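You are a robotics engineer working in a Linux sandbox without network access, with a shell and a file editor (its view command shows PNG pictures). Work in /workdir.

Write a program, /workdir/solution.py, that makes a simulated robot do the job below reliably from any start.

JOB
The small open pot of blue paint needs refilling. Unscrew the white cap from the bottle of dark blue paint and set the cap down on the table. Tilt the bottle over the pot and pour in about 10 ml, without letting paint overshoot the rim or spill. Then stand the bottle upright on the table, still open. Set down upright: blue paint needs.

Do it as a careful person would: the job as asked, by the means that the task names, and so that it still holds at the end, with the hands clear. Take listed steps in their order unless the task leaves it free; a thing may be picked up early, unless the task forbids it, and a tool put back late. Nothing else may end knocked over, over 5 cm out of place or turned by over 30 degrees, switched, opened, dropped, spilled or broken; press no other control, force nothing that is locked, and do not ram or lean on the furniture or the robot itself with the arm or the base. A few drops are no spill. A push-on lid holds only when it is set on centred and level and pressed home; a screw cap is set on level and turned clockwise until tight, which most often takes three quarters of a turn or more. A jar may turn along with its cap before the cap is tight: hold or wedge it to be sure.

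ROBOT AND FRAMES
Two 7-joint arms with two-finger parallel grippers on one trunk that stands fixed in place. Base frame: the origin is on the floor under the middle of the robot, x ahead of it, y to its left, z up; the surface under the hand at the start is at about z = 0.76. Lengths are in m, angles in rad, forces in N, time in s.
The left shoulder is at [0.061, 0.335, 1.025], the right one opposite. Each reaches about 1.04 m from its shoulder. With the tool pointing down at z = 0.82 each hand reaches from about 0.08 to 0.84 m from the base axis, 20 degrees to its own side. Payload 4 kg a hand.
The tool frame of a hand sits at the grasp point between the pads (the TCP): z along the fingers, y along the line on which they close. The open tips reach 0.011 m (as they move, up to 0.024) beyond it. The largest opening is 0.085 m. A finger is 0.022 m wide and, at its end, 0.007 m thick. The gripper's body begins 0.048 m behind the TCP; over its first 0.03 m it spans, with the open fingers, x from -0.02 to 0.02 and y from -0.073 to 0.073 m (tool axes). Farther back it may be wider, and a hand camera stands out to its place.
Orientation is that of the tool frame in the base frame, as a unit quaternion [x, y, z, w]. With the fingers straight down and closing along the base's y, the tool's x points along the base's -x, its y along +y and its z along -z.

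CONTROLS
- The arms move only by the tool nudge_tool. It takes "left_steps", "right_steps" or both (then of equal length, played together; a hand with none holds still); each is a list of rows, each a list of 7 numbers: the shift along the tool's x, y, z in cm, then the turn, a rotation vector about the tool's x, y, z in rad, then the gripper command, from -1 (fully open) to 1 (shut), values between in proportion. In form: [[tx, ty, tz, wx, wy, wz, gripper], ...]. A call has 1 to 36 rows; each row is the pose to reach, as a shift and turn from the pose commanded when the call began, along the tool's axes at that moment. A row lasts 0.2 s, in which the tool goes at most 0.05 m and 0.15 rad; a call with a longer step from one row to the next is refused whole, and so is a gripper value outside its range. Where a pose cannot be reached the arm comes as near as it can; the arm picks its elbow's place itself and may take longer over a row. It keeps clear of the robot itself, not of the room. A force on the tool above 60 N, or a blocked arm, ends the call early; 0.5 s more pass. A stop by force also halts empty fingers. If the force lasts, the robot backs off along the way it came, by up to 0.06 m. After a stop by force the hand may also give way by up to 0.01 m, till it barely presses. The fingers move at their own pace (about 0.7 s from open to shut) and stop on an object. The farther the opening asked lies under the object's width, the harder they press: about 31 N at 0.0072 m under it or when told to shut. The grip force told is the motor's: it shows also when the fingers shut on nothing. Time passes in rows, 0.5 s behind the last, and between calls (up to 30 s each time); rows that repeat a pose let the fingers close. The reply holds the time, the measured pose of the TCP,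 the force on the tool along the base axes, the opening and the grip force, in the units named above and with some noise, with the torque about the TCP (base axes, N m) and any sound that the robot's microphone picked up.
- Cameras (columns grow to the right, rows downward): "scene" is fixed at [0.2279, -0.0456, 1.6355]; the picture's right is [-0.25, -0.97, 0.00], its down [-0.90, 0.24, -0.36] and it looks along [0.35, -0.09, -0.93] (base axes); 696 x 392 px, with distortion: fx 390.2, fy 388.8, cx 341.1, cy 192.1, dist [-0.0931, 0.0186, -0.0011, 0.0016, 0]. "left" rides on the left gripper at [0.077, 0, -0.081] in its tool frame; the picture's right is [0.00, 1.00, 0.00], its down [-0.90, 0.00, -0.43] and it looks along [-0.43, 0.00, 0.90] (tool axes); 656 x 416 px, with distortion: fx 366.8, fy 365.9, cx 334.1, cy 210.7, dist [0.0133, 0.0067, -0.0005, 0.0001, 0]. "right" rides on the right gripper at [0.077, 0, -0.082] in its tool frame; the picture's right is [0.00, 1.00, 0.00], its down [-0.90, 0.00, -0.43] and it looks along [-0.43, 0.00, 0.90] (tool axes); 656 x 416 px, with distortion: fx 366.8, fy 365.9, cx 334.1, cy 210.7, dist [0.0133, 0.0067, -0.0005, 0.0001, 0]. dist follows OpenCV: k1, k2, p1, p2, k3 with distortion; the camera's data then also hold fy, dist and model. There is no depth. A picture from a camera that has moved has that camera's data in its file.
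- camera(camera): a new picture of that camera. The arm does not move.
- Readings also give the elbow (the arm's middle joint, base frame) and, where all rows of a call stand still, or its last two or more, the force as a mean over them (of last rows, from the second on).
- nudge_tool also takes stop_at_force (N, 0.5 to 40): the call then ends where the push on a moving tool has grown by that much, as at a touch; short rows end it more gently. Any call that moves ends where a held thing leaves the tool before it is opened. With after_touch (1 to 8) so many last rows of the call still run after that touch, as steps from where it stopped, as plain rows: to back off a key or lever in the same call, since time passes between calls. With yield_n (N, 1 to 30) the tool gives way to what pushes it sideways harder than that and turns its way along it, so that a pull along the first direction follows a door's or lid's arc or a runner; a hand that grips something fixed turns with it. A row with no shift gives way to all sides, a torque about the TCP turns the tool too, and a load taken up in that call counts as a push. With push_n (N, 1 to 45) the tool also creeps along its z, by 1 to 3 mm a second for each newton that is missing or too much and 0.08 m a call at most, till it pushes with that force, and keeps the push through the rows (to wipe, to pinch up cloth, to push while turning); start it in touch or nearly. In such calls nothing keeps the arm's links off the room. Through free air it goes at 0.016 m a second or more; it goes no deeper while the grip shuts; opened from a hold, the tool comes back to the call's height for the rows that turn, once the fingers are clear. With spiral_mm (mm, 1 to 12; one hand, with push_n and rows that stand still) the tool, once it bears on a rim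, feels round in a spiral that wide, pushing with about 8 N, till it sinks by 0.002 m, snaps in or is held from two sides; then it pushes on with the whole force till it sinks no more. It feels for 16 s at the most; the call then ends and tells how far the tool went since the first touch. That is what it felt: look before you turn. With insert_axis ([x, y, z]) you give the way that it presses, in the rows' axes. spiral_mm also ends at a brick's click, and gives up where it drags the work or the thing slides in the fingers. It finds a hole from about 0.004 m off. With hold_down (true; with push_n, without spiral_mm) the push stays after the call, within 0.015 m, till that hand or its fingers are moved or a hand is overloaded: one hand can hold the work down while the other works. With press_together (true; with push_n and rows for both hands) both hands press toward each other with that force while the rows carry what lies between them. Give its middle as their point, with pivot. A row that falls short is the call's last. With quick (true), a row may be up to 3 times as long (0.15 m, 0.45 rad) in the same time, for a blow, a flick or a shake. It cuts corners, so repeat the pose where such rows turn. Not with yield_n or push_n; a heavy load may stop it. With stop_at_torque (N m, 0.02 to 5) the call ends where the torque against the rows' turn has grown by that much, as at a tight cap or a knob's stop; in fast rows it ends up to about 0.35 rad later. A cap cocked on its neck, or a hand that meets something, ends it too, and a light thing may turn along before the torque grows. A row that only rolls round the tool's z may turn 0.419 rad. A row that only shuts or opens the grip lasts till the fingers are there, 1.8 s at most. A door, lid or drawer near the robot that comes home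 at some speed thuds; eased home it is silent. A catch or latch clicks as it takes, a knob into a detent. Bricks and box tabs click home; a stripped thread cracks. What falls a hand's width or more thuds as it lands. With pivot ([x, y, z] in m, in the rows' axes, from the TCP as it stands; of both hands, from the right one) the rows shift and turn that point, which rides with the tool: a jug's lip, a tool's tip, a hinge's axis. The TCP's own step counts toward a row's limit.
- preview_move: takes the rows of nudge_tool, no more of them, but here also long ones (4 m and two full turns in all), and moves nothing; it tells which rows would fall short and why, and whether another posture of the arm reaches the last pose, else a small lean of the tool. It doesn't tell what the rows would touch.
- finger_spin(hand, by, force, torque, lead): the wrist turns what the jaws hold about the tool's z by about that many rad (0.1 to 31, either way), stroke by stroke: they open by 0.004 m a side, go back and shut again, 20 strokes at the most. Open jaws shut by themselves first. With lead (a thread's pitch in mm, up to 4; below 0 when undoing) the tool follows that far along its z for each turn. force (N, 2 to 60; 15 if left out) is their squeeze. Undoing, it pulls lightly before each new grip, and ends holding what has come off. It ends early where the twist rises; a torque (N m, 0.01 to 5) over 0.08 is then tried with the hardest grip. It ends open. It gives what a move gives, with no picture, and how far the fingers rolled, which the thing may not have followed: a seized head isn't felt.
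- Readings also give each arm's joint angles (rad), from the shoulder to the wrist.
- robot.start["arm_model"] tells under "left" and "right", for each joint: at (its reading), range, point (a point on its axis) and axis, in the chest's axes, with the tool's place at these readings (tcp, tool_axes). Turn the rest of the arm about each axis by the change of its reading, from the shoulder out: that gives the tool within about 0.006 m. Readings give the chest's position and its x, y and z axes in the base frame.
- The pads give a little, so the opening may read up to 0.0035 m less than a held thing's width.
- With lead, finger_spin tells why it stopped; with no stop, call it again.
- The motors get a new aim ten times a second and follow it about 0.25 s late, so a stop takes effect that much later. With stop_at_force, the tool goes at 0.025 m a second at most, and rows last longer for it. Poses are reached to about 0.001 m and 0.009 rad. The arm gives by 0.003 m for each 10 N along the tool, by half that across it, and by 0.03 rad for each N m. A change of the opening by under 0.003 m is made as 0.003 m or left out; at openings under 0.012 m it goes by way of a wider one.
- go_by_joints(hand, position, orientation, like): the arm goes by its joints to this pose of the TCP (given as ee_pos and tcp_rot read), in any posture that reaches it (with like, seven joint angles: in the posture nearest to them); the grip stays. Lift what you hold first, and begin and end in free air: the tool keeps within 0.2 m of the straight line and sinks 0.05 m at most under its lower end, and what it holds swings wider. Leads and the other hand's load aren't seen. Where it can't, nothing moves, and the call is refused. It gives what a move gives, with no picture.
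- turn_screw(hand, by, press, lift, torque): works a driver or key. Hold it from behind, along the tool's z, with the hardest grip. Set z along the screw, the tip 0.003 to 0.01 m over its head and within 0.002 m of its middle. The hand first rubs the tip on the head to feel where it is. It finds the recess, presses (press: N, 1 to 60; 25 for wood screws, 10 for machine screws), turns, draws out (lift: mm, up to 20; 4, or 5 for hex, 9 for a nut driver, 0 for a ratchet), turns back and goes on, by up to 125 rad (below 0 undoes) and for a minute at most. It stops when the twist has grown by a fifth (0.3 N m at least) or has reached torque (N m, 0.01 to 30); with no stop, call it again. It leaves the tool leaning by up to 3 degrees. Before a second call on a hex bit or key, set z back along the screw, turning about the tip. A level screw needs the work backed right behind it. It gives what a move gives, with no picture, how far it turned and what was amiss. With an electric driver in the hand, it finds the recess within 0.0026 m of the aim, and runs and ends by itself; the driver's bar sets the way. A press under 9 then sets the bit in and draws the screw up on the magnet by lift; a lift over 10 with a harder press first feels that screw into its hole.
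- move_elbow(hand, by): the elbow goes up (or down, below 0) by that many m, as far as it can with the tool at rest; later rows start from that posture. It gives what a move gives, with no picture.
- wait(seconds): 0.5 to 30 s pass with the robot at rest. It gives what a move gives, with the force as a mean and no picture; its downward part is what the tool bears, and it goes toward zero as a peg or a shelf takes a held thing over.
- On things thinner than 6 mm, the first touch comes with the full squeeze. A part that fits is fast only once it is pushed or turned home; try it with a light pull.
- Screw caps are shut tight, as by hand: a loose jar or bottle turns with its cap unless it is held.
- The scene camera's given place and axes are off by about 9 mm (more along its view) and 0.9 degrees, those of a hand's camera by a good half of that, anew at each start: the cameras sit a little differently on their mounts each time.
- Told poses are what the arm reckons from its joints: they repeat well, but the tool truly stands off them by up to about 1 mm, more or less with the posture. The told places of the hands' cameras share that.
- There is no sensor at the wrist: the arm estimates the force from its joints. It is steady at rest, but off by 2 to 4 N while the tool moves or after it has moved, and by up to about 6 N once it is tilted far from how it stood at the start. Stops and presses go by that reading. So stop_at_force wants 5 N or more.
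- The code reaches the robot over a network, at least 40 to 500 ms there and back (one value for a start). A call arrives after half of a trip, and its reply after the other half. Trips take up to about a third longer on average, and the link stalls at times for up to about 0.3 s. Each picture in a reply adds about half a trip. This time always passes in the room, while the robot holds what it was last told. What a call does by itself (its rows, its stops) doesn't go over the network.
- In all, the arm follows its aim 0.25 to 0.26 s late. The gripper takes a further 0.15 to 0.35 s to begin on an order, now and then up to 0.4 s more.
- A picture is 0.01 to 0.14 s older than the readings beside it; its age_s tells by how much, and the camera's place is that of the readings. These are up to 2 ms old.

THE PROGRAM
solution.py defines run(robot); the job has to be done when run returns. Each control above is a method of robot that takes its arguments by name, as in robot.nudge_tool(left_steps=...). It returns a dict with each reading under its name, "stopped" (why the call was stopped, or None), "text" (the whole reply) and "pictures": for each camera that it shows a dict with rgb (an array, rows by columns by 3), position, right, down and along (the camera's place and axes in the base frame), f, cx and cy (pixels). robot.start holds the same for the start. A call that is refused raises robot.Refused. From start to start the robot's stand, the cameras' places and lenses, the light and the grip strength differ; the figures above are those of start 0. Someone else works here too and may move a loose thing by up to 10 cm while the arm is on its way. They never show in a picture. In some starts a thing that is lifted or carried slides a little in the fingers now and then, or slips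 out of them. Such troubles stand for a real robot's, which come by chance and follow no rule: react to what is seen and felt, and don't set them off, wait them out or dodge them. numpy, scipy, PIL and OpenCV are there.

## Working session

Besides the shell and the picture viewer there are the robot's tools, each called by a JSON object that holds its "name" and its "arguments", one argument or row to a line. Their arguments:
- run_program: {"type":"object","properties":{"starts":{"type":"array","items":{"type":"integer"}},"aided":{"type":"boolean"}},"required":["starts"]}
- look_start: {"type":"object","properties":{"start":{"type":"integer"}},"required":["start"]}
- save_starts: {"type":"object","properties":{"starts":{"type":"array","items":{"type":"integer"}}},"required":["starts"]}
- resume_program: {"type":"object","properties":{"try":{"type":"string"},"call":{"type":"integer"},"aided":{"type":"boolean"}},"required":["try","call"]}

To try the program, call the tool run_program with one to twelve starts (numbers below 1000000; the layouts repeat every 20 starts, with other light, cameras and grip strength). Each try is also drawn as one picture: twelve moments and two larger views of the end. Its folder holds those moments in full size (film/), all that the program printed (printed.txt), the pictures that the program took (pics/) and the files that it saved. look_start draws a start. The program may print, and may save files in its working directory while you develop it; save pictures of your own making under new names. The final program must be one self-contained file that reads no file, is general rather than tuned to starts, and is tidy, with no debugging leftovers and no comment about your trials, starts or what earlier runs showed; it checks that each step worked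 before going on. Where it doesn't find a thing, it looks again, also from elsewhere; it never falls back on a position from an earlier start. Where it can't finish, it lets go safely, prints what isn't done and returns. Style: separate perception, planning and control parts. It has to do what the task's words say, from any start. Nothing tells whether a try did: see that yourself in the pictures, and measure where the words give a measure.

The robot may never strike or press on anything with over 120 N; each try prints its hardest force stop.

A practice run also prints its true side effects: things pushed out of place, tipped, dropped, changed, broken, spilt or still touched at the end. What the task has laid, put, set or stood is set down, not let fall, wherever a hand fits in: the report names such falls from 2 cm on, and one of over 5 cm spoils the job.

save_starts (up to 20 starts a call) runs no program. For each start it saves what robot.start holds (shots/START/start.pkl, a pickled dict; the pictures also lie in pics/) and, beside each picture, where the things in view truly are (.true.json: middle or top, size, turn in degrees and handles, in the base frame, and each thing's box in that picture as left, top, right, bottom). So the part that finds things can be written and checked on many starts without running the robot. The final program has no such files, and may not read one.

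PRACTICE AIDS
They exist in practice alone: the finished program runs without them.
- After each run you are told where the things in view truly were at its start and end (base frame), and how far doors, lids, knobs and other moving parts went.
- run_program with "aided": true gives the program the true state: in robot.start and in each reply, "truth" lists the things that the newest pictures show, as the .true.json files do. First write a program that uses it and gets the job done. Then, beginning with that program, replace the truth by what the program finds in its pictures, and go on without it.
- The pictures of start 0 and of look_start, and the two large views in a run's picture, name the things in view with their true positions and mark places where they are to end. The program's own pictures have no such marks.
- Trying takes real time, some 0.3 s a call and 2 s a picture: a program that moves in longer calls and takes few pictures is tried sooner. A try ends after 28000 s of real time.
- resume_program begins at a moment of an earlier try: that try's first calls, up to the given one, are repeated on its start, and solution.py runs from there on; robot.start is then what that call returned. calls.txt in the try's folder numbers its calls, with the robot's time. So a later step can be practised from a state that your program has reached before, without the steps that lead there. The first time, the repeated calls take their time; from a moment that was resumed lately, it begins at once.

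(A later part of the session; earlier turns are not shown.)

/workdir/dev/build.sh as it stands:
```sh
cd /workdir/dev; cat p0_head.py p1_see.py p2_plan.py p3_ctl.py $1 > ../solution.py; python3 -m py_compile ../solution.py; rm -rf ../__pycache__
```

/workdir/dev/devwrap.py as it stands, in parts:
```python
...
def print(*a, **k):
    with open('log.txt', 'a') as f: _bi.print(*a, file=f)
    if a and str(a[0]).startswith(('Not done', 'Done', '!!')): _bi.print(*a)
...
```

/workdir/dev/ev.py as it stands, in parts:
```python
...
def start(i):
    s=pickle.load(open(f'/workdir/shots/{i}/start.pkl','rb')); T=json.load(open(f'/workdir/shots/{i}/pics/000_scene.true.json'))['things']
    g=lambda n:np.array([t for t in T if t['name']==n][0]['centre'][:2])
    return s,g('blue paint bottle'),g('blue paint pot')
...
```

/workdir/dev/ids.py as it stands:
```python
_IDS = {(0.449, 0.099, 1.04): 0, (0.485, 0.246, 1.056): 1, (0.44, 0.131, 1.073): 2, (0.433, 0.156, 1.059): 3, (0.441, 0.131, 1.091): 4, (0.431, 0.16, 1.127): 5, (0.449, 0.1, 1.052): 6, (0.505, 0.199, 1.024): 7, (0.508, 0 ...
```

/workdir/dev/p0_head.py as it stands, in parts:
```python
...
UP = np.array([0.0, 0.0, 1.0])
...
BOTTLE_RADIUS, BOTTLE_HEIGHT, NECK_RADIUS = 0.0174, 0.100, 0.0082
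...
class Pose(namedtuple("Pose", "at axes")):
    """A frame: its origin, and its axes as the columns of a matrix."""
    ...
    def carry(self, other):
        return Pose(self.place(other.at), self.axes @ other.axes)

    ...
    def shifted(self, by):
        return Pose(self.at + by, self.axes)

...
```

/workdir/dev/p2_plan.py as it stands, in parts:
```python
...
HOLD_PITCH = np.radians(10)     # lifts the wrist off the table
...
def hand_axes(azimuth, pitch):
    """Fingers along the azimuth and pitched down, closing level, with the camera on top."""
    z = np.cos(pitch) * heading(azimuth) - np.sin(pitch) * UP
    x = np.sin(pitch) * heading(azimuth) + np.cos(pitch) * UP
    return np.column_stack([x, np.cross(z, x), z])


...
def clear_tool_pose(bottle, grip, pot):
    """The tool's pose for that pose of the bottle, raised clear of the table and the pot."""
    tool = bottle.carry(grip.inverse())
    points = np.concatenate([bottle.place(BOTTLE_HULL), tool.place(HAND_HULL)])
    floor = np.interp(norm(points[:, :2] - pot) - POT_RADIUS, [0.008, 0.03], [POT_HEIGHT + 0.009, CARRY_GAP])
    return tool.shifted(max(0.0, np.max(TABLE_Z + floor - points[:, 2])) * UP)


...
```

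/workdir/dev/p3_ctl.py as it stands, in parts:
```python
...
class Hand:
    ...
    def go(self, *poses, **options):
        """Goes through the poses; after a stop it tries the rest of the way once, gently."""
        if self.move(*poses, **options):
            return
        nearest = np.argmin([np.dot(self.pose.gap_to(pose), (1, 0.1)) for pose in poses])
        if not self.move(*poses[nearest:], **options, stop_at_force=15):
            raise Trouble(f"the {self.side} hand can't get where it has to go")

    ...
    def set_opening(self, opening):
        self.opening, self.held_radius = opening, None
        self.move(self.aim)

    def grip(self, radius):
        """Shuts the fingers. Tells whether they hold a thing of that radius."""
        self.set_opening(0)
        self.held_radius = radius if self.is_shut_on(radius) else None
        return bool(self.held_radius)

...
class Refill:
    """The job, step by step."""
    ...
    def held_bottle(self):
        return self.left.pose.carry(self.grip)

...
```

```bash
cd /workdir/dev; cat p1_see.py
```

```text
# ---------------------------------------------------------------------------- perception

Colour = namedtuple("Colour", "blueness light")
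Sighting = namedtuple("Sighting", "pose merit")
Pot = namedtuple("Pot", "xy level merit")


def best_of(findings):
    return max(filter(None, findings), key=lambda finding: finding.merit, default=None)


class View:
    """A picture with its camera model and its colours sorted into wood, white and blue."""

    def __init__(self, picture, mount_error=np.zeros(3)):
        axes = np.column_stack([picture["right"], picture["down"], picture["along"]])
        self.camera = Pose(np.asarray(picture["position"]) + axes @ mount_error, axes)
        self.focal = np.array([picture["f"], picture.get("fy", picture["f"])])
        self.centre = np.array([picture["cx"], picture["cy"]])
        self.dist = np.asarray(picture.get("dist", np.zeros(5)), float)
        self.size = np.array(picture["rgb"].shape[1::-1])

        self.log = np.log(cv2.GaussianBlur(picture["rgb"].astype(np.float32), (0, 0), 0.8) + 6)
        red, green, blue = cv2.split(self.log)
        warm = blue - red < -0.3
        wood = np.median(self.log[warm], axis=0) if warm.mean() > 0.02 else np.array([5, 4.8, 4.48])
        # Measured against the table's wood, so that a colour cast drops out: 0 on wood,
        # about 0.5 on white or grey, about 0.85 on the paint.
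        self.blueness = blue - red - np.float32(wood[2] - wood[0])
        greenness = green - red - (wood[1] - wood[0])
        self.light = green - wood[1]
        self.wood = (abs(self.blueness) < 0.14) & (abs(greenness) < 0.1) & (self.light > -0.9)
        self.white = (abs(self.blueness - 0.53) < 0.17) & (self.light > -0.15)
        self.blue = ((abs(self.blueness - 1.03) < 0.37) & (abs(self.light + 0.57) < 0.83)
                     & (abs(greenness / (abs(self.blueness) + 1e-6) - 0.46) < 0.16))

    def project(self, points):
        local = self.camera.local(points)
        x, y = np.moveaxis(local[..., :2] / np.maximum(local[..., 2:], 1e-3), -1, 0)
        k1, k2, p1, p2, k3 = self.dist
        r2 = np.minimum(x * x + y * y, 2.0)
        gain = 1 + r2 * (k1 + r2 * (k2 + r2 * k3))
        bent = [x * gain + 2 * p1 * x * y + p2 * (r2 + 2 * x * x),
                y * gain + p1 * (r2 + 2 * y * y) + 2 * p2 * x * y]
        return np.stack(bent, axis=-1) * self.focal + self.centre

    def rays(self, pixels):
        flat = (np.reshape(pixels, (-1, 1, 2)) - self.centre) / self.focal
        flat = cv2.undistortPoints(flat, np.eye(3), self.dist).reshape(-1, 2)
        return np.column_stack([flat, np.ones(len(flat))]) @ self.camera.axes.T

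    def at_height(self, rays, height):
        """Where the rays pass that height over the table, as x and y."""
        eye = self.camera.at
        return eye[:2] + rays[:, :2] * (TABLE_Z + height - eye[2]) / np.minimum(rays[:, 2:], -1e-3)

    def shows(self, pixels):
        inside = (pixels > 1) & (pixels < self.size - 2)
        return inside[..., 0] & inside[..., 1]

    @staticmethod
    def sample(image, pixels):
        """Reads the image at an array of pixels of shape (m, n, 2)."""
        return cv2.remap(np.asarray(image, np.float32), pixels.astype(np.float32), None,
                         cv2.INTER_LINEAR, borderMode=cv2.BORDER_REPLICATE)

    def crossings(self, points, tangents):
        """The pixels of points on an edge, and the directions across that edge in the picture."""
        pixels = self.project(points)
        along = self.project(points + 1e-4 * tangents) - pixels
        return pixels, along[..., ::-1] * [1, -1] / np.maximum(norm(along), 1e-9)[..., None]

    def sharpness(self, pixels, reach):
        """From 0 to 1, how much the colour differs between that far before and behind each pixel."""
        change = self.sample(self.log, pixels + reach) - self.sample(self.log, pixels - reach)
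        step = np.sqrt(np.einsum("...i,...i", change, change))
        return step / (step + 0.25) * self.shows(pixels)

    def patches(self, mask, height, least_area, most_area):
        """The mask's patches over the work area that have such a true area if they are at that
        height, the largest first, each as its middle pixel and its place."""
        _, _, stats, middles = cv2.connectedComponentsWithStats(mask.astype(np.uint8))
        found = []
        for number in 1 + np.argsort(-stats[1:, cv2.CC_STAT_AREA])[:20]:
            pixels, xy = stats[number, cv2.CC_STAT_AREA], self.at_height(self.rays(middles[number]), height)[0]
            area = pixels * (self.camera.local(on_table(xy) + height * UP)[2] / self.focal[0]) ** 2
            if pixels > 50 and least_area < area < most_area and 0.2 < xy[0] < 0.95 and abs(xy[1]) < 0.6:
                found.append((middles[number], xy))
        return found

    def band_colours(self, pose, bands):
        """The blueness and light of each (low, high, radius) band of a round thing, or nan where
        it doesn't show. Later bands hide earlier ones."""
        canvas = np.zeros(self.size[::-1], np.uint8)
        for number, (low, high, radius) in enumerate(bands, 1):
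            rims = np.concatenate([radius * RING + low * UP, radius * RING + high * UP])
            hull = cv2.convexHull(np.round(self.project(pose.place(rims))).astype(np.int32))
            cv2.fillConvexPoly(canvas, hull, number)
        regions = [canvas == number for number in range(1, len(bands) + 1)]
        return [Colour(*(np.median(image[region]) if region.sum() >= 15 else np.nan
                         for image in (self.blueness, self.light))) for region in regions]


class Lathe(namedtuple("Lathe", "profile rings")):
    """A round solid: its profile as (height, radius) and its edges as (height, radius, side).

    The side is 1 for the half of an edge that faces the eye, -1 for the other, 0 for both.
    """

    def outline(self, eye):
        """The visible edges in the solid's own frame, as points and tangents."""
        azimuth, away = bearing(eye), max(norm(eye[:2]), 1e-6)
        points, tangents = [], []
        for (low, first), (high, last) in zip(self.profile, self.profile[1:]):
            slope = (last - first) / (high - low)
            for height in np.arange(low + 0.0007, high, 0.0016):
                radius = first + slope * (height - low)
                cosine = (radius - slope * (height - eye[2])) / away
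                for side in (1, -1) if abs(cosine) < 0.95 else ():
                    out = heading(azimuth + side * np.arccos(cosine))
                    points.append(radius * out + height * UP)
                    tangents.append(slope * out + UP)
        for height, radius, side in self.rings:
            for angle in np.arange(0.0008, 2 * np.pi * radius, 0.0016) / radius:
                if side * np.cos(angle) >= 0:
                    points.append(radius * heading(azimuth + angle) + height * UP)
                    tangents.append(heading(azimuth + angle + np.pi / 2))
        return np.array(points), np.array(tangents)


class OpenFingers:
    """The edges of the fully open pads that the hand's own camera sees, in the tool frame."""
    EDGES = np.array([[[6, 42.5, 11], [-6, 42.5, 11]], [[-11, 42.5, 5], [-11, 42.5, -12]],
                      [[11, 44.0, 6], [11, 44.0, -22]], [[11, 50.0, 6], [11, 50.0, -22]],
                      [[10.5, 43.5, 9.3], [10.5, 48.5, 9.3]]]) / 1000

    def outline(self, eye):
        edges = np.concatenate([self.EDGES, self.EDGES * [1, -1, 1]])
        points = np.linspace(edges[:, 0], edges[:, 1], 8)
        along = edges[:, 1] - edges[:, 0]
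        tangents = np.broadcast_to(along / norm(along)[:, None], points.shape)
        return points.reshape(-1, 3), tangents.reshape(-1, 3)


LABEL = (0.013, 0.060)
SHOULDER_PROFILE = [(0.072, BOTTLE_RADIUS), (0.077, 0.0158), (0.081, 0.013)]
NECK_PROFILE = [(CAP_SEAT, NECK_RADIUS), (BOTTLE_HEIGHT, NECK_RADIUS)]
LABEL_RINGS = [(height, BOTTLE_RADIUS, 1) for height in LABEL]
MOUTH_RINGS = [(BOTTLE_HEIGHT, NECK_RADIUS, -1), (BOTTLE_HEIGHT, NECK_RADIUS - 0.0012, 0)]
CAPPED_BOTTLE = Lathe(
    [(0.004, BOTTLE_RADIUS), *SHOULDER_PROFILE, (CAP_SEAT, CAP_RADIUS), (CAP_SEAT + 0.014, CAP_RADIUS)],
    [*LABEL_RINGS, (CAP_SEAT, CAP_RADIUS, 1), (CAP_SEAT + CAP_HEIGHT, CAP_RADIUS - 0.0004, 0)])
OPEN_BOTTLE = Lathe([(0.004, BOTTLE_RADIUS), *SHOULDER_PROFILE, *NECK_PROFILE], LABEL_RINGS + MOUTH_RINGS)
LOOSE_CAP = Lathe([(0.0, CAP_RADIUS), (0.014, CAP_RADIUS)],
                  [(0.0, CAP_RADIUS, 1), (CAP_HEIGHT, CAP_RADIUS - 0.0004, 0)])
# The edges that the holding hand's camera sees, as (height, radius, from and to which degree):
# the mouth outside and inside, the neck's foot, the collar, the shoulder and the label.
HELD_BOTTLE_ARCS = [(BOTTLE_HEIGHT, NECK_RADIUS, -90, 90), (BOTTLE_HEIGHT, NECK_RADIUS - 0.0012, -180, 180),
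                    (0.0856, 0.0088, 100, 260), (0.085, 0.0113, 90, 270),
                    (0.0717, BOTTLE_RADIUS, 100, 260), (LABEL[1], BOTTLE_RADIUS, 110, 250)]


def edge_strengths(view, solid, pose_of, middle, spans, grid):
    """For each grid point round the middle, how sharp an edge each outline point lies on."""
    pose = pose_of(middle)
    points, tangents = solid.outline(pose.local(view.camera.at))
    pixels, across = view.crossings(pose.place(points), tangents @ pose.axes.T)
    swings = np.array([10 * (view.project(pose_of(middle + 0.1 * span).place(points)) - pixels)
                       for span in np.diag(spans)])
    stride = np.median(norm(swings), axis=1).max() * (grid[1, -1] - grid[0, -1])
    return view.sharpness(pixels + np.tensordot(grid, swings, 1), max(1.3, 0.45 * stride) * across)


def distinct(ranked, spacing, most):
    """The first few of the ranked points that lie that far apart along some axis."""
    chosen = []
    for point in ranked[:300]:
        if len(chosen) < most and all(np.any(abs(point - other) > spacing) for other in chosen):
            chosen.append(point)
    return chosen


def fit_edges(view, solid, pose_of, spans):
    """Finds the parameters, each within its span of zero, whose pose lays the solid's outline
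    on the picture's edges. The merit is the share of the outline in view that lies on an edge."""
    spans = np.array(spans, float)

    def search(middle, scale, count):
        grid = box_grid(1, [count] * len(spans))
        strengths = edge_strengths(view, solid, pose_of, middle, scale * spans, grid)
        order = np.argsort(-strengths.mean(axis=1))
        return middle + grid[order] * scale * spans, strengths[order[0]]

    guess = np.zeros(len(spans))
    fits = []
    for seed in distinct([guess, *search(guess, 1.0, 15)[0]], 0.2 * spans, 5):
        for scale in (0.18, 0.05):
            ranked, strength = search(seed, scale, 7)
            seed = ranked[0]
        fits.append((seed, strength))
    seed, strength = max(fits, key=lambda fit: fit[1].mean())
    return Sighting(pose_of(seed), np.sum(strength > 0.3) / max(np.sum(strength > 0), 0.6 * len(strength)))


def measure_mount_error(picture, tool):
    """How far the camera sits off its told place, in its own axes, judged by the open fingers."""
    view = View(picture)
    seen = fit_edges(view, OpenFingers(), lambda p: tool.shifted(view.camera.axes @ p), [0.012, 0.012, 0.016])
    return (tool.at - seen.pose.at) @ view.camera.axes if seen.merit > 0.7 else None


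def fit_on_table(view, solid, guess, span):
    """Fits a standing or lying solid within that span of the guess."""
    if is_upright(guess):
        # The free height takes up what is left of the camera's error.
        seen = fit_edges(view, solid, guess.shifted, [span, span, 0.005])
        return Sighting(Pose(on_table(seen.pose.at), guess.axes), seen.merit)
    middle = guess.place(solid.profile[-1][0] / 2 * UP)

    def rolled(p):
        swing = turn(p[2] * UP)
        return Pose(middle + [p[0], p[1], 0] + swing @ (guess.at - middle), swing @ guess.axes)

    return fit_edges(view, solid, rolled, [span, span, 0.3])


def bottle_colours(view, pose):
    """The colours of the bottle's label, shoulder and top, if it has that pose."""
    label, _, shoulder, _, top = view.band_colours(pose, [
        (*LABEL, 0.016), (LABEL[1], 0.072, BOTTLE_RADIUS), (0.072, 0.078, 0.015),
        (0.084, CAP_SEAT, CAP_RADIUS), (0.091, 0.099, 0.007)])
    return label, shoulder, top


def wears_cap(view, pose):
    _, shoulder, top = bottle_colours(view, pose)
    return top.blueness < 0.66 and top.light > shoulder.light + 0.1


def looks_like_bottle(view, pose):
    label, shoulder, _ = bottle_colours(view, pose)
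    return shoulder.blueness > 0.58 and not label.blueness > shoulder.blueness - 0.2


def fit_bottle(view, capped, guess):
    """The bottle near the guess, or None."""
    seen = fit_on_table(view, CAPPED_BOTTLE if capped else OPEN_BOTTLE, guess, 0.018)
    genuine = looks_like_bottle(view, seen.pose) and (wears_cap(view, seen.pose) or not capped)
    return seen if seen.merit > 0.7 and genuine else None


def find_bottle(view, capped):
    """The bottle, found by its blue shoulder: standing if there is one, else lying."""
    upright = [standing(xy + 0.008 * heading(bearing(xy - view.camera.at[:2]))[:2])
               for _, xy in view.patches(view.blue, 0.074, 4e-5, 2e-3)]
    fallen = (lying(xy - 0.027 * heading(azimuth)[:2], azimuth, BOTTLE_RADIUS, BOTTLE_HEIGHT)
              for _, xy in view.patches(view.blue, 0.025, 1e-4, 1.4e-3)
              for azimuth in np.radians(np.arange(0, 360, 30)))
    labelled = (guess for guess in fallen if bottle_colours(view, guess)[0].blueness > 0.15)
    for guesses in (upright, itertools.islice(labelled, 24)):
        seen = best_of(fit_bottle(view, capped, guess) for guess in guesses)
        if seen and seen.merit > 0.83:
            return seen
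    return None


def blue_ends(view, lines):
    """Where the blue first ends along each line of pixels, as a part of its length, else nan."""
    values = cv2.GaussianBlur(view.sample(view.blueness, lines), (7, 1), 1.5)
    inside = np.median(values[:, :4])
    steps = values.shape[1] - 1
    left = values < inside - 0.22
    first = np.argmax(left, axis=1)
    rows = np.arange(len(lines))
    before, after = values[rows, first - 1], values[rows, first]
    ends = (first - (inside - 0.22 - after) / np.maximum(before - after, 1e-6)) / steps
    return np.where(left.any(axis=1) & (first > 0), ends, np.nan)


def fit_pot(view, middle):
    """Fits the pot to the blue patch round that pixel, which is the paint's surface as far as
    the rim lets it be seen. Gives None if the patch has another shape."""
    guess = view.at_height(view.rays(middle), 0.02)[0]
    scale = view.focal[0] / norm(view.camera.at - on_table(guess))
    spokes = scale * heading(np.linspace(0, 2 * np.pi, 72, endpoint=False))[:, :2]
    radii = np.linspace(0.004, 0.038, 145)      # the very middle glints where the stream lands
    ends = radii[0] + np.ptp(radii) * blue_ends(view, middle + spokes[:, None] * radii[:, None])
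    if np.isfinite(ends).sum() <= 40:
        return None
    rays = view.rays((middle + spokes * ends[:, None])[np.isfinite(ends)])

    def misses(p):
        xy, level = p[:2] / 1000, p[2] / 1000
        paint = norm(view.at_height(rays, level) - xy) - paint_radius(level)
        rim = norm(view.at_height(rays, POT_HEIGHT) - xy) - POT_BORE
        return np.append(scale * np.maximum(paint, rim), 0.15 * (p[2] - 16))

    rough = least_squares(misses, np.append(1000 * guess, 16), loss="soft_l1", max_nfev=15)
    fit = least_squares(misses, rough.x, loss="cauchy", f_scale=0.7, max_nfev=15)
    merit = np.sum(abs(fit.fun[:-1]) < max(1.3, 0.0009 * scale)) / len(spokes)
    level = fit.x[2] / 1000
    return Pot(fit.x[:2] / 1000, level, merit) if merit > 0.6 and 0.003 < level < 0.03 else None


def find_pot(view):
    return best_of(fit_pot(view, middle) for middle, _ in view.patches(view.blue, 0.02, 2e-4, 2.2e-3))


def pot_stays(view, xy):
    pot = fit_pot(view, view.project(on_table(xy) + 0.02 * UP))
    return pot is not None and norm(pot.xy - xy) < 0.004


def read_level(view, xy):
    """The paint's height on the pot's far wall, or None where it doesn't show clearly."""
    far = heading(bearing(xy - view.camera.at[:2]) + np.radians(np.linspace(-50, 50, 41)))
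    heights = np.linspace(0.006, POT_HEIGHT + 0.002, 120)
    wall = on_table(xy) + far[:, None] * paint_radius(heights)[:, None] + heights[:, None] * UP
    levels = heights[0] + np.ptp(heights) * blue_ends(view, view.project(wall))
    if np.isfinite(levels).mean() < 0.6:
        return None
    agreeing = abs(levels - np.nanmedian(levels)) < 0.0007
    return float(levels[agreeing].mean()) if agreeing.mean() > 0.5 else None


def find_loose_cap(view, near, radius):
    """The cap, standing or lying on the table within that radius, or None."""
    found = []
    for _, xy in view.patches(view.white, 0.012, 1e-4, 1.1e-3):
        if norm(xy - near) < radius:
            guesses = [standing(xy)] + [lying(xy, azimuth, CAP_RADIUS, CAP_HEIGHT)
                                        for azimuth in np.radians(np.arange(0, 360, 30))]
            for guess in guesses:
                seen = fit_on_table(view, LOOSE_CAP, guess, 0.008)
                body, = view.band_colours(seen.pose, [(0, CAP_HEIGHT, CAP_RADIUS)])
                if seen.merit > 0.75 and 0.3 < body.blueness < 0.7 and body.light > -0.4:
                    found.append(seen)
                    if is_upright(guess) and seen.merit > 0.9:
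                        break
    return best_of(found)


def measure_grip(view, tool, planned, last):
    """The open bottle's pose in the holding tool's frame, or None if it isn't seen there.

    It may have slid and swung far from the planned pose, in the plane of the pads. The search
    runs over shifts across the line of sight, sideways and along it, and over the swing. A pose
    far from the last known one has to fit better to be believed."""
    heights, radii, angles = np.array([(height, radius, angle) for height, radius, first, last in HELD_BOTTLE_ARCS
                                       for angle in np.radians(np.arange(first, last + 1, 13))]).T
    points = radii[:, None] * heading(angles) + (heights[:, None] - CAP_SEAT) * UP
    neck = planned.place(CAP_SEAT * UP)
    sight = (neck - CAMERA_PLACE) / norm(neck - CAMERA_PLACE)
    shifts = np.array([np.cross([0, 1, 0], sight), [0, 1, 0], sight])

    def frames(tries):
        return neck + tries[:, :3] @ shifts, turn(tries[:, 3:] * [0, 1, 0]) @ planned.axes

    def ranked(tries, reach):
        necks, axes = frames(tries)
        turned = np.swapaxes(tool.axes @ axes, 1, 2)
        pixels, across = view.crossings(tool.place(necks)[:, None] + points @ turned,
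                                        heading(angles + np.pi / 2) @ turned)
        in_view = np.maximum(view.shows(pixels).sum(axis=1), 0.7 * len(points))
        merits = view.sharpness(pixels, reach * across).sum(axis=1) / in_view
        return tries[np.argsort(-merits)], merits.max()

    def between_pads(tries):
        necks, axes = frames(tries)
        beside, _, over_neck = np.einsum("ni,nij->jn", -necks, axes)
        return tries[(abs(beside) < 0.02) & (over_neck < -0.007)]

    coarse = between_pads(box_grid([0.026, 0, 0.024, 0.5], [53, 1, 13, 15]) + [-0.019, 0, 0.002, 0.2])
    fine = box_grid([0.001, 0.001, 0.003, 0.06], [5, 3, 3, 5])
    fits = []
    for seed in distinct(ranked(coarse, 3.5)[0], [0.003, 1, 0.005, 0.12], 8):
        for scale, reach in ((1, 2.5), (0.5, 1.6), (0.25, 1.2), (0.12, 1.2)):
            tries, merit = ranked(seed + scale * fine, reach)
            seed = tries[0]
        necks, axes = frames(tries[:1])
        fits.append(Sighting(Pose(necks[0] - CAP_SEAT * axes[0, :, 2], axes[0]), merit))
    seen = best_of(fits)
    far_off = seen.pose.differs_from(last, 0.012, np.radians(12))
    return seen.pose if seen.merit > (0.62 if far_off else 0.44) else None


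class TableMap:
    """Which parts of the table were seen to be bare wood."""
    CELL = 0.005

    def __init__(self):
        x, y = np.meshgrid(np.arange(0.15, 1.0, self.CELL), np.arange(-0.6, 0.7, self.CELL), indexing="ij")
        self.cells = np.stack([x, y, np.full_like(x, TABLE_Z)], axis=-1)
        self.bare = np.zeros(x.shape, bool)

    def add(self, view):
        pixels = view.project(self.cells)
        near = norm(self.cells - view.camera.at) < 0.65
        wood = (view.sample(view.wood, pixels) > 0.7) & view.shows(pixels) & near
        self.bare |= cv2.morphologyEx(wood.astype(np.uint8), cv2.MORPH_OPEN, np.ones((3, 3))) > 0

    def renew(self, view, xy):
        """Takes the table round that place from this view alone. Tells whether it is bare."""
        away = norm(self.cells[..., :2] - xy)
        self.bare &= away > 0.055
        self.add(view)
        return not self.unknown()[away < 0.03].any()

    def unknown(self):
        """The cells not seen to be bare, without small specks of paint."""
        return cv2.morphologyEx((~self.bare).astype(np.uint8), cv2.MORPH_OPEN, np.ones((3, 3))) > 0

    def clutter(self):
        """The unknown cells behind the table's front edge."""
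        return self.unknown() & (self.depth() > 0)

    def depth(self):
        """How far behind the table's front edge each cell lies."""
        return self.CELL * np.cumsum(np.cumsum(self.bare, axis=0) > 0, axis=0)

    def room(self):
        """Each cell's distance from the nearest one not known to be bare."""
        return self.CELL * cv2.distanceTransform((~self.unknown()).astype(np.uint8), cv2.DIST_L2, 5)
```

```bash
cd /workdir/dev; cat p2_plan.py; echo ------; cat devwrap.py; echo ------; cat inject3.py ids.py; cat sum.sh g.sh
```

```text
# ------------------------------------------------------------------------------ planning

HOLD_HEIGHT = 0.045             # of the holding hand's TCP over the bottle's foot
HOLD_PITCH = np.radians(10)     # lifts the wrist off the table
CAP_HOLD = 0.0265               # of the TCP over the cap's foot; the cap stands out below the tips
CAP_OPENING, LYING_OPENING = 0.047, 0.055      # of fingers round the cap and the lying bottle
CARRY_GAP = 0.024               # under the carried bottle and the hand that holds it
LIP_GAP = 0.02                  # between the pot's rim and the bottle's lip
DRY_TILT, AMPLE_TILT, STEEPEST_TILT = np.radians([50, 110, 125])

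BOTTLE_HULL = np.concatenate([radius * RING + height * UP for height, radius in (
    (0, BOTTLE_RADIUS), (0.04, BOTTLE_RADIUS), *SHOULDER_PROFILE, (BOTTLE_HEIGHT, NECK_RADIUS))])
HAND_HULL = np.concatenate([
    np.array([[0.011, 0.026, 0.022], [0.014, 0.036, -0.005], [0.018, 0.06, -0.06]]) * [x, y, 1]
    for x in (1, -1) for y in (1, -1)] + [0.04 * RING - 0.09 * UP, 0.047 * RING - 0.2 * UP])


def hand_axes(azimuth, pitch):
    """Fingers along the azimuth and pitched down, closing level, with the camera on top."""
    z = np.cos(pitch) * heading(azimuth) - np.sin(pitch) * UP
    x = np.sin(pitch) * heading(azimuth) + np.cos(pitch) * UP
    return np.column_stack([x, np.cross(z, x), z])


PLANNED_HOLD = Pose(HOLD_HEIGHT * UP, hand_axes(0.0, HOLD_PITCH))     # the tool in the bottle's frame
PLANNED_GRIP = PLANNED_HOLD.inverse()                                 # the bottle in the tool's frame


def has_slid(grip, regrips=0):
    """Whether the bottle sits too far off its planned place in the fingers to be poured from.
    More is put up with after so many new grips haven't helped."""
    leniency = min(1 + regrips, 2.5)
    return grip.inverse().differs_from(PLANNED_HOLD, leniency * 0.009, leniency * np.radians(8))


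def from_above(xy, height, azimuth=np.pi):
    return Pose(on_table(xy) + height * UP, hand_axes(azimuth, np.pi / 2))


def lookouts(side):
    """Poses from which a hand's camera covers the table in front of the robot."""
    sign = 1 if side == "left" else -1
    return [from_above((x, sign * y), height)
            for x, y, height in ((0.46, 0.16, 0.33), (0.60, 0.20, 0.28), (0.36, 0.26, 0.28))]


def approach(bottle):
    """The left hand's poses on its way round the bottle, the grasp last."""
    stages = (((0.13, 0.15), (0.12, 0.03), (0.05, 0.01), (0, 0)) if is_upright(bottle)
              else ((0.11, 0), (0.07, 0), (0.04, 0), (0.009, 0)))
    return [bottle.carry(PLANNED_HOLD.shifted([-back, 0, up])) for back, up in stages]


def retreat(tool):
    """The left hand's way off the bottle: straight back, and then up."""
    return [tool.shifted(-0.07 * tool.axes[:, 2]), raised(tool.shifted(-0.12 * tool.axes[:, 2]), 0.19)]


def distance_to_segment(points, first, last):
    along = last - first
    part = np.clip((points - first) @ along / max(along @ along, 1e-9), 0, 1)
    return norm(points - first - part[..., None] * along)


def distance_to_holder(points, bottle):
    """How far the points are from the standing bottle and the hand that holds it."""
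    return distance_to_segment(points, bottle.at[:2], bottle.place([-0.3, 0, 0])[:2])


def rank_stands(table, xy, pot):
    """The bottle standing at xy, turned for each way that the left hand may come, the freest first."""
    clutter = table.cells[table.clutter()][:, :2]

    def cost(azimuth):
        way = heading(azimuth)[:2]
        hand = xy - 0.04 * way, xy - 0.26 * way
        crowding = np.clip(0.09 - distance_to_segment(clutter, *hand), 0, None).sum()
        near_pot = max(0.0, 0.105 - distance_to_segment(pot, *hand))
        stretch = norm(xy - WRIST_BEHIND * way - SHOULDER["left"][:2])
        awkward = max(0.0, 0.36 - stretch, stretch - 0.66)
        return crowding + 300 * near_pot + 40 * awkward + 1.5 * abs(azimuth + np.pi / 2)

    return [standing(xy, azimuth) for azimuth in sorted(np.radians(np.arange(-130, -25, 10)), key=cost)]


def away_from_pot(xy, pot):
    """That place, or the nearest one that leaves room between the bottle and the pot."""
    return pot + max(0.06, norm(xy - pot)) * heading(bearing(xy - pot))[:2]


def in_right_reach(xy):
    """That place, or the nearest one at which the right hand gets over the bottle's cap."""
    shoulder = SHOULDER["right"][:2]
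    return shoulder + min(0.67, norm(xy - shoulder)) * heading(bearing(xy - shoulder))[:2]


def fingers_clear_pot(tool, opening, pot):
    tips = tool.place([[0, side * (opening / 2 + 0.005), 0.015] for side in (1, -1)])
    return all(tip[2] > TABLE_Z + POT_HEIGHT or norm(tip[:2] - pot) > POT_RADIUS + 0.012 for tip in tips)


def rank_cap_places(table, bottle, pot):
    """Bare places for the cap, out of the way of the bottle, its hand and the pot."""
    cells = table.cells[..., :2]
    pouring_side = pot - 0.11 * heading(pour_azimuth(pot))[:2]
    margins = [table.room() - 0.035, table.depth() - 0.075, norm(cells - pot) - 0.085,
               distance_to_holder(cells, bottle) - 0.13,
               distance_to_segment(cells, bottle.at[:2], pouring_side) - 0.09,
               distance_to_segment(cells, pot, pouring_side) - 0.07,
               0.68 - norm(cells - SHOULDER["right"][:2]), cells[..., 0] - 0.3]
    cost = norm(cells - bottle.at[:2]) + 20 * sum(np.clip(-margin, 0, None) for margin in margins)
    places = []
    for _ in range(4):
        places.append(cells[np.unravel_index(np.argmin(cost), cost.shape)])
        cost[norm(cells - places[-1]) < 0.04] = np.inf
    return places


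def rank_cap_grasps(cap, bottle, pot):
    """Ways to take the loose cap from above that keep clear of the bottle, its hand and the pot."""
    xy = cap.place(CAP_HEIGHT / 2 * UP)[:2]
    azimuths = (np.pi + np.radians([0, 30, -30, 60, -60, 90, -90]) if is_upright(cap)
                else bearing(cap.axes[:, 2]) + np.array([0, np.pi]))
    grasps = [from_above(xy, CAP_HOLD, azimuth) for azimuth in azimuths]
    broad = np.array([[0, 0.06, 0], [0, -0.06, 0], [0, 0, 0], [0.08, 0, 0]])
    return [grasp for grasp in grasps if fingers_clear_pot(grasp, CAP_OPENING, pot)
            and distance_to_holder(grasp.place(broad)[:, :2], bottle).min() > 0.065]


def rank_gauge_poses(pot, bottle):
    """The right hand's poses for looking over the pot's near rim at the paint's far edge."""
    dip, above_axis = np.radians(50), np.radians(9)
    poses = []
    for azimuth in np.radians([90, 70, 110, 50, 130]):
        eye = on_table(pot) + 0.018 * UP - 0.185 * hand_axes(azimuth, dip)[:, 2]
        axes = hand_axes(azimuth, dip + above_axis - CAMERA_SQUINT)
        poses.append(Pose(eye - axes @ CAMERA_PLACE, axes))
    return sorted(poses, key=lambda pose: max(0.0, 0.11 - distance_to_holder(pose.at[:2], bottle)))


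def clear_tool_pose(bottle, grip, pot):
    """The tool's pose for that pose of the bottle, raised clear of the table and the pot."""
    tool = bottle.carry(grip.inverse())
    points = np.concatenate([bottle.place(BOTTLE_HULL), tool.place(HAND_HULL)])
    floor = np.interp(norm(points[:, :2] - pot) - POT_RADIUS, [0.008, 0.03], [POT_HEIGHT + 0.009, CARRY_GAP])
    return tool.shifted(max(0.0, np.max(TABLE_Z + floor - points[:, 2])) * UP)


def carry_path(first, last, grip, pot):
    """Tool poses that take the bottle from one pose to another."""
    return [clear_tool_pose(first.toward(last, part), grip, pot) for part in np.linspace(0, 1, 13)]


def resting_tool_pose(bottle, grip):
    """The tool's pose with the bottle on the table, leaning a little if the hand would touch."""
    for lean in np.radians(np.arange(0, 14, 2)):
        leaning = bottle.carry(Pose(BOTTLE_RADIUS * np.sin(lean) * UP, turn([0, lean, 0])))
        tool = leaning.carry(grip.inverse())
        if tool.place(HAND_HULL)[:, 2].min() > TABLE_Z + 0.006:
            break
    return tool


def pour_azimuth(pot):
    """Pouring across the left arm's reach keeps its wrist well inside its range."""
    return bearing(pot - SHOULDER["left"][:2]) - np.pi / 2


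class Pouring(namedtuple("Pouring", "pot azimuth lean")):
    """A way to pour: toward the azimuth, with the hand leaning that far from straight above."""

    def bottle_pose(self, tilt):
        axes = turn(tilt * np.cross(UP, heading(self.azimuth))) @ turn((self.azimuth + self.lean) * UP)
        lip = NECK_RADIUS * heading(-self.lean) + BOTTLE_HEIGHT * UP
        return Pose(on_table(self.pot) + (POT_HEIGHT + LIP_GAP) * UP - axes @ lip, axes)

    def path(self, first, last, grip):
        """Tool poses that tilt the bottle about its lip, the first tilt left out."""
        count = max(1, int(np.ceil(abs(last - first) / np.radians(7))))
        return [clear_tool_pose(self.bottle_pose(tilt), grip, self.pot)
                for tilt in np.linspace(first, last, count + 1)[1:]]


def rank_pourings(pot):
    return [Pouring(pot, pour_azimuth(pot) + np.radians(swing), np.radians(lean))
            for swing, lean in ((0, 18), (15, 10), (0, 32), (-15, 18), (25, 0), (15, 32), (0, 45))]


class Doser:
    """Decides from the amounts seen in the pot when to tilt further and when to stop."""
    SLOW_FLOW = 0.65        # ml/s; a slower stream tends to break off
    NO_FLOW = 0.2
    FAINTEST = 0.55         # a moving shadow can shift the reading by almost this much
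    LAG = 0.3               # s, till the bottle begins to tilt back
    STILL_TO_COME = 1.25    # the last drops, and the rise at the wall as the paint comes to rest

    def __init__(self, amount, period):
        """Begins with that amount in the pot, and with that time between pictures."""
        self.first, self.period = amount, period
        self.times, self.amounts = [], []
        self.amount, self.flow = amount, 0.0
        self.running, self.looks = False, 0

    def note(self, clock, amount):
        """Takes a reading; the clock is that of the last move, as pictures tell no time."""
        self.looks += 1
        self.times.append(clock + self.looks * self.period)
        self.amounts.append(amount)
        self.running |= abs(amount - self.first) > self.FAINTEST
        recent = max(2, np.sum(np.array(self.times) > self.times[-1] - 1.5))
        ages, amounts = np.array(self.times[-recent:]) - self.times[-1], np.array(self.amounts[-recent:])
        if len(ages) > 1:
            self.flow = max(0.0, theilslopes(amounts, ages)[0])
        self.amount = np.median((amounts - self.flow * ages)[-5:])

    def enough(self):
        ending = self.amount + self.STILL_TO_COME + self.flow * (self.LAG + 1.5 * self.period)
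        return self.running and ending > DOSE - (0.3 if self.flow < self.SLOW_FLOW else 0)

    def stalled(self):
        """Paint that has come to rest in the neck gushes if it is tilted on, but runs gently
        again after the bottle has been tilted back."""
        return self.running and self.flow < self.NO_FLOW and self.looks * self.period > 2.2

    def further_tilt(self, tilt):
        """By how much to tilt on now. Near the level, each degree lets out the most paint."""
        if (self.running or self.first) and self.looks * self.period < 1.4:
            return 0.0
        if self.running and not self.NO_FLOW < self.flow < self.SLOW_FLOW:
            return 0.0
        self.looks = 0
        if self.running:
            return np.radians(np.interp(DOSE - self.STILL_TO_COME - self.amount, [1.2, 3.2], [0.7, 1.5]))
        return np.radians(2 if tilt > np.radians(77) else 4)


def steps_through(start, poses, stride, swing):
    """Poses one row apart along the straight ways from the start through the given poses."""
    steps = []
    for pose in poses:
        distance, angle = start.gap_to(pose)
        count = max(1, int(np.ceil(max(distance / stride, angle / swing))))
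        steps += [start.toward(pose, (k + 1) / count) for k in range(count)]
        start = pose
    return steps


------


# ---- development logging
import pickle as _pk, functools as _ft
np.set_printoptions(precision=1, suppress=True, linewidth=200)
import builtins as _bi
def print(*a, **k):
    with open('log.txt', 'a') as f: _bi.print(*a, file=f)
    if a and str(a[0]).startswith(('Not done', 'Done', '!!')): _bi.print(*a)
class _Proxy:
    def __init__(s, r):
        s.r = r; s.start = r.start; s.Refused = r.Refused; s.n = 0; s.last = dict(r.start); s.tr = {}
        s.truth(r.start)
    def truth(s, rep):
        for t in rep.get('truth', []):
            if 'centre' not in t: continue
            k = t['name']
            if 'bottle cap' in k and t['centre'][0] > s.tr.get('x0', 9) + 0.25: continue
            if k == 'blue paint pot': s.tr.setdefault('x0', t['centre'][0])
            if k not in ('blue paint pot', 'blue paint bottle', 'paint bottle cap'): continue
            v = (tuple(t['centre']), t.get('tilt'))
            if s.tr.get(k) != v: print('      TRUE', k, *v); s.tr[k] = v
    def __getattr__(s, name):
        def call(**kw):
            rep = getattr(s.r, name)(**kw); s.n += 1
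            if name == 'camera':
                _pk.dump((rep['pictures'][kw['camera']], {k: v for k, v in {**s.last, **rep}.items() if k != 'pictures'}), open('c%03d.pkl' % s.n, 'wb'))
                print('#%d cam %s' % (s.n, kw['camera']))
            elif name == 'preview_move': print('#%d preview %s' % (s.n, rep['text'][:150]))
            else:
                s.last.update(rep); h = kw.get('hand') or ('right' if 'right_steps' in kw else 'left')
                print('#%d %s %s n=%d t=%.1f' % (s.n, name[:6], h, len(kw.get(h + '_steps', [])), rep['clock']), np.array(rep[h + '_ee_pos']) * 1000, 'w=%.1f' % (1000 * rep[h + '_width']), 'F', rep[h + '_force'], 'q', ' '.join('%.2f' % q for q in rep[h + '_joint angles']), (rep['stopped'] or '')[:110], [(k, v) for k, v in rep.items() if any(w in k for w in ('sound', 'heard', 'roll', 'stroke', 'short'))] or '')
            s.truth(rep)
            return rep
        return call
def _fmt(v):
    if isinstance(v, Pose): return '%s z%s' % (1000 * v.at, (100 * v.axes[:, 2]).round())
    if isinstance(v, np.ndarray): return str(v * 1000)
    if isinstance(v, (tuple, list)): return '(' + ', '.join(map(_fmt, v)) + ')'
    return '%.4f' % v if isinstance(v, float) else str(v)
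def _spy(f):
    @_ft.wraps(f)
    def g(*a, **k):
        out = f(*a, **k); print('   ', f.__name__, _fmt(out)); return out
    return g
for _n in 'measure_mount_error find_bottle fit_bottle wears_cap find_pot find_loose_cap measure_grip rank_cap_places'.split():
    if _n in globals(): globals()[_n] = _spy(globals()[_n])
def _step(f):
    def g(s, *a, **k):
        print('==', f.__name__)
        try: out = f(s, *a, **k)
        except Exception as e:
            print('   raised', f.__name__, repr(e)); raise
        if f.__name__ == 'dose': print('!! dose %.2f' % s.poured)
        return out
    return g
for _n in 'survey take_bottle remove_cap twist_cap_off let_paint_run pick_up_cap place_cap watch_pot dose lift_bottle lower_bottle release_bottle abandon_bottle leave_bottle search'.split():
    if hasattr(Refill, _n): setattr(Refill, _n, _step(getattr(Refill, _n)))
_note = Doser.note
def note(s, c, a):
    _note(s, c, a); print('    GAUGE tilt %.1f poured %.2f est %.2f flow %.2f T %.2f' % (np.degrees(_job.tilt), a, s.amount, s.flow, s.period))
Doser.note = note
_init = Refill.__init__
def init(s, r):
    global _job; _job = s; _init(s, r)
Refill.__init__ = init
_run = run
def run(robot): _run(_Proxy(robot))
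------


# ---- injected slid grips (practice only)
_PLAN = {6: (-9, 0.014), 9: (18, 0.016), 10: (14, 0.018), 11: (8, 0.02)}
_what = [None]
def _slide(job, swing, down):
    l = job.left
    print('== INJECT slide', swing, down)
    tool = job.held_bottle().carry(Pose((0.045 + down) * UP, hand_axes(0.0, HOLD_PITCH + np.radians(swing))))
    l.set_opening(0.06); l.go(tool, stride=0.005, swing=0.07); l.grip(BOTTLE_RADIUS)
    l.go(l.aim.shifted(0.02 * UP), stride=0.01)
    job.regrips = 2
    print('== INJECT end')
_survey = Refill.survey
def survey(s):
    _what[0] = _PLAN.get(_IDS.get(tuple(round(x, 3) for x in s.robot.start['left_ee_pos'])))
    print('!! inject', _what[0]); _survey(s)
Refill.survey = survey
_bring = Refill.bring_bottle_over_pot
def bring(s):
    w = _what[0]
    if w: _what[0] = None; _slide(s, *w)
    _bring(s)
Refill.bring_bottle_over_pot = bring
_IDS = {(0.449, 0.099, 1.04): 0, (0.485, 0.246, 1.056): 1, (0.44, 0.131, 1.073): 2, (0.433, 0.156, 1.059): 3, (0.441, 0.131, 1.091): 4, (0.431, 0.16, 1.127): 5, (0.449, 0.1, 1.052): 6, (0.505, 0.199, 1.024): 7, (0.508, 0.194, 1.02): 8, (0.436, 0.145, 1.1): 9, (0.435, 0.149, 1.099): 10, (0.514, 0.176, 1.02): 11, (0.422, 0.183, 1.12): 12, (0.442, 0.131, 1.082): 13, (0.54, 0.281, 1.021): 14, (0.408, 0.212, 1.118): 15, (0.427, 0.17, 1.127): 16, (0.434, 0.15, 1.127): 17, (0.413, 0.203, 1.124): 18, (0.429, 0.165, 1.077): 19}
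for d in "$@"; do echo "$d: $(grep -c 'raised' $d/log.txt) raised; $(grep '^==' $d/log.txt | cut -c4-9 | tr '\n' ' ' | sed 's/survey search take_b remove set_ca place_ watch_ dose lower_ leave_ releas search/NORMAL/') $(awk '/GAUGE/{if(!on && ($5>0.55||$5<-0.55)) on=$3; t=$3; a=$7; f=$9; T=$11} END{print "onset",on,"cut",t,a,"flow",f,"T",T}' $d/log.txt) $(grep '^!!\|^Not\|^Done' $d/log.txt | tr '\n' ' ')"; done
for d in "$@"; do echo "=== $d"; awk '/^#.* t=/{match($0,/t=[0-9.]+/); t=substr($0,RSTART+2,RLENGTH-2)} /GAUGE/{printf "%s:%s(%s) ", $3,$5,t} /Not done/{print}' $d/log.txt | sed 's/\.0:/:/g'; echo; done
```

```bash
cd /workdir/dev; cat > inject4.py <<'EOF'


# ---- injected slid grips at lift-off (practice only)
_PLAN = {6: (0, 0.023), 9: (14, 0.012), 10: (-6, 0.016), 11: (10, 0.021)}
_what = [None]
def _slide(job, swing, down):
    l = job.left
    print('== INJECT slide', swing, down)
    tool = job.held_bottle().carry(Pose((0.045 + down) * UP, hand_axes(0.0, HOLD_PITCH + np.radians(swing))))
    l.set_opening(0.06); l.go(tool, stride=0.005, swing=0.07); l.grip(BOTTLE_RADIUS)
    print('== INJECT end')
_survey = Refill.survey
def survey(s):
    _what[0] = _PLAN.get(_IDS.get(tuple(round(x, 3) for x in s.robot.start['left_ee_pos'])))
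    print('!! inject', _what[0]); _survey(s)
Refill.survey = survey
_lift = Refill.lift_bottle
def lift(s):
    w = _what[0]
    if w:
        _what[0] = None
        before = s.left.aim
        planned = clear_tool_pose(s.held_bottle(), s.grip, s.pot)
        _slide(s, *w)
        s.stands = False
        s.left.go(s.left.aim.shifted(max(0.001, planned.at[2] - before.at[2] - w[1]) * UP), stride=0.01)
    else:
        _lift(s)
Refill.lift_bottle = lift
EOF
sh build.sh "devwrap.py ids.py inject4.py"; cd ../runs; sh ../dev/sum.sh 032_start*
```

```text
032_start20: 0 raised; survey search take_b remove twist_ place_ watch_ lift_b dose let_pa lower_ leave_ releas search  onset 96.0 cut 97.1 8.48 flow 0.71 T 0.10 !! dose 10.00 Done: 10.0 ml poured. 
032_start43: 0 raised; survey search take_b remove twist_ place_ watch_ lift_b dose let_pa let_pa lower_ leave_ releas search  onset 94.0 cut 95.8 8.55 flow 0.39 T 0.57 !! dose 10.50 Done: 10.5 ml poured. 
032_start5: 0 raised; survey search take_b remove twist_ place_ watch_ lift_b dose let_pa lower_ leave_ releas search  onset 96.0 cut 100.0 7.84 flow 0.59 T 0.63 !! dose 10.08 Done: 10.1 ml poured. 
```

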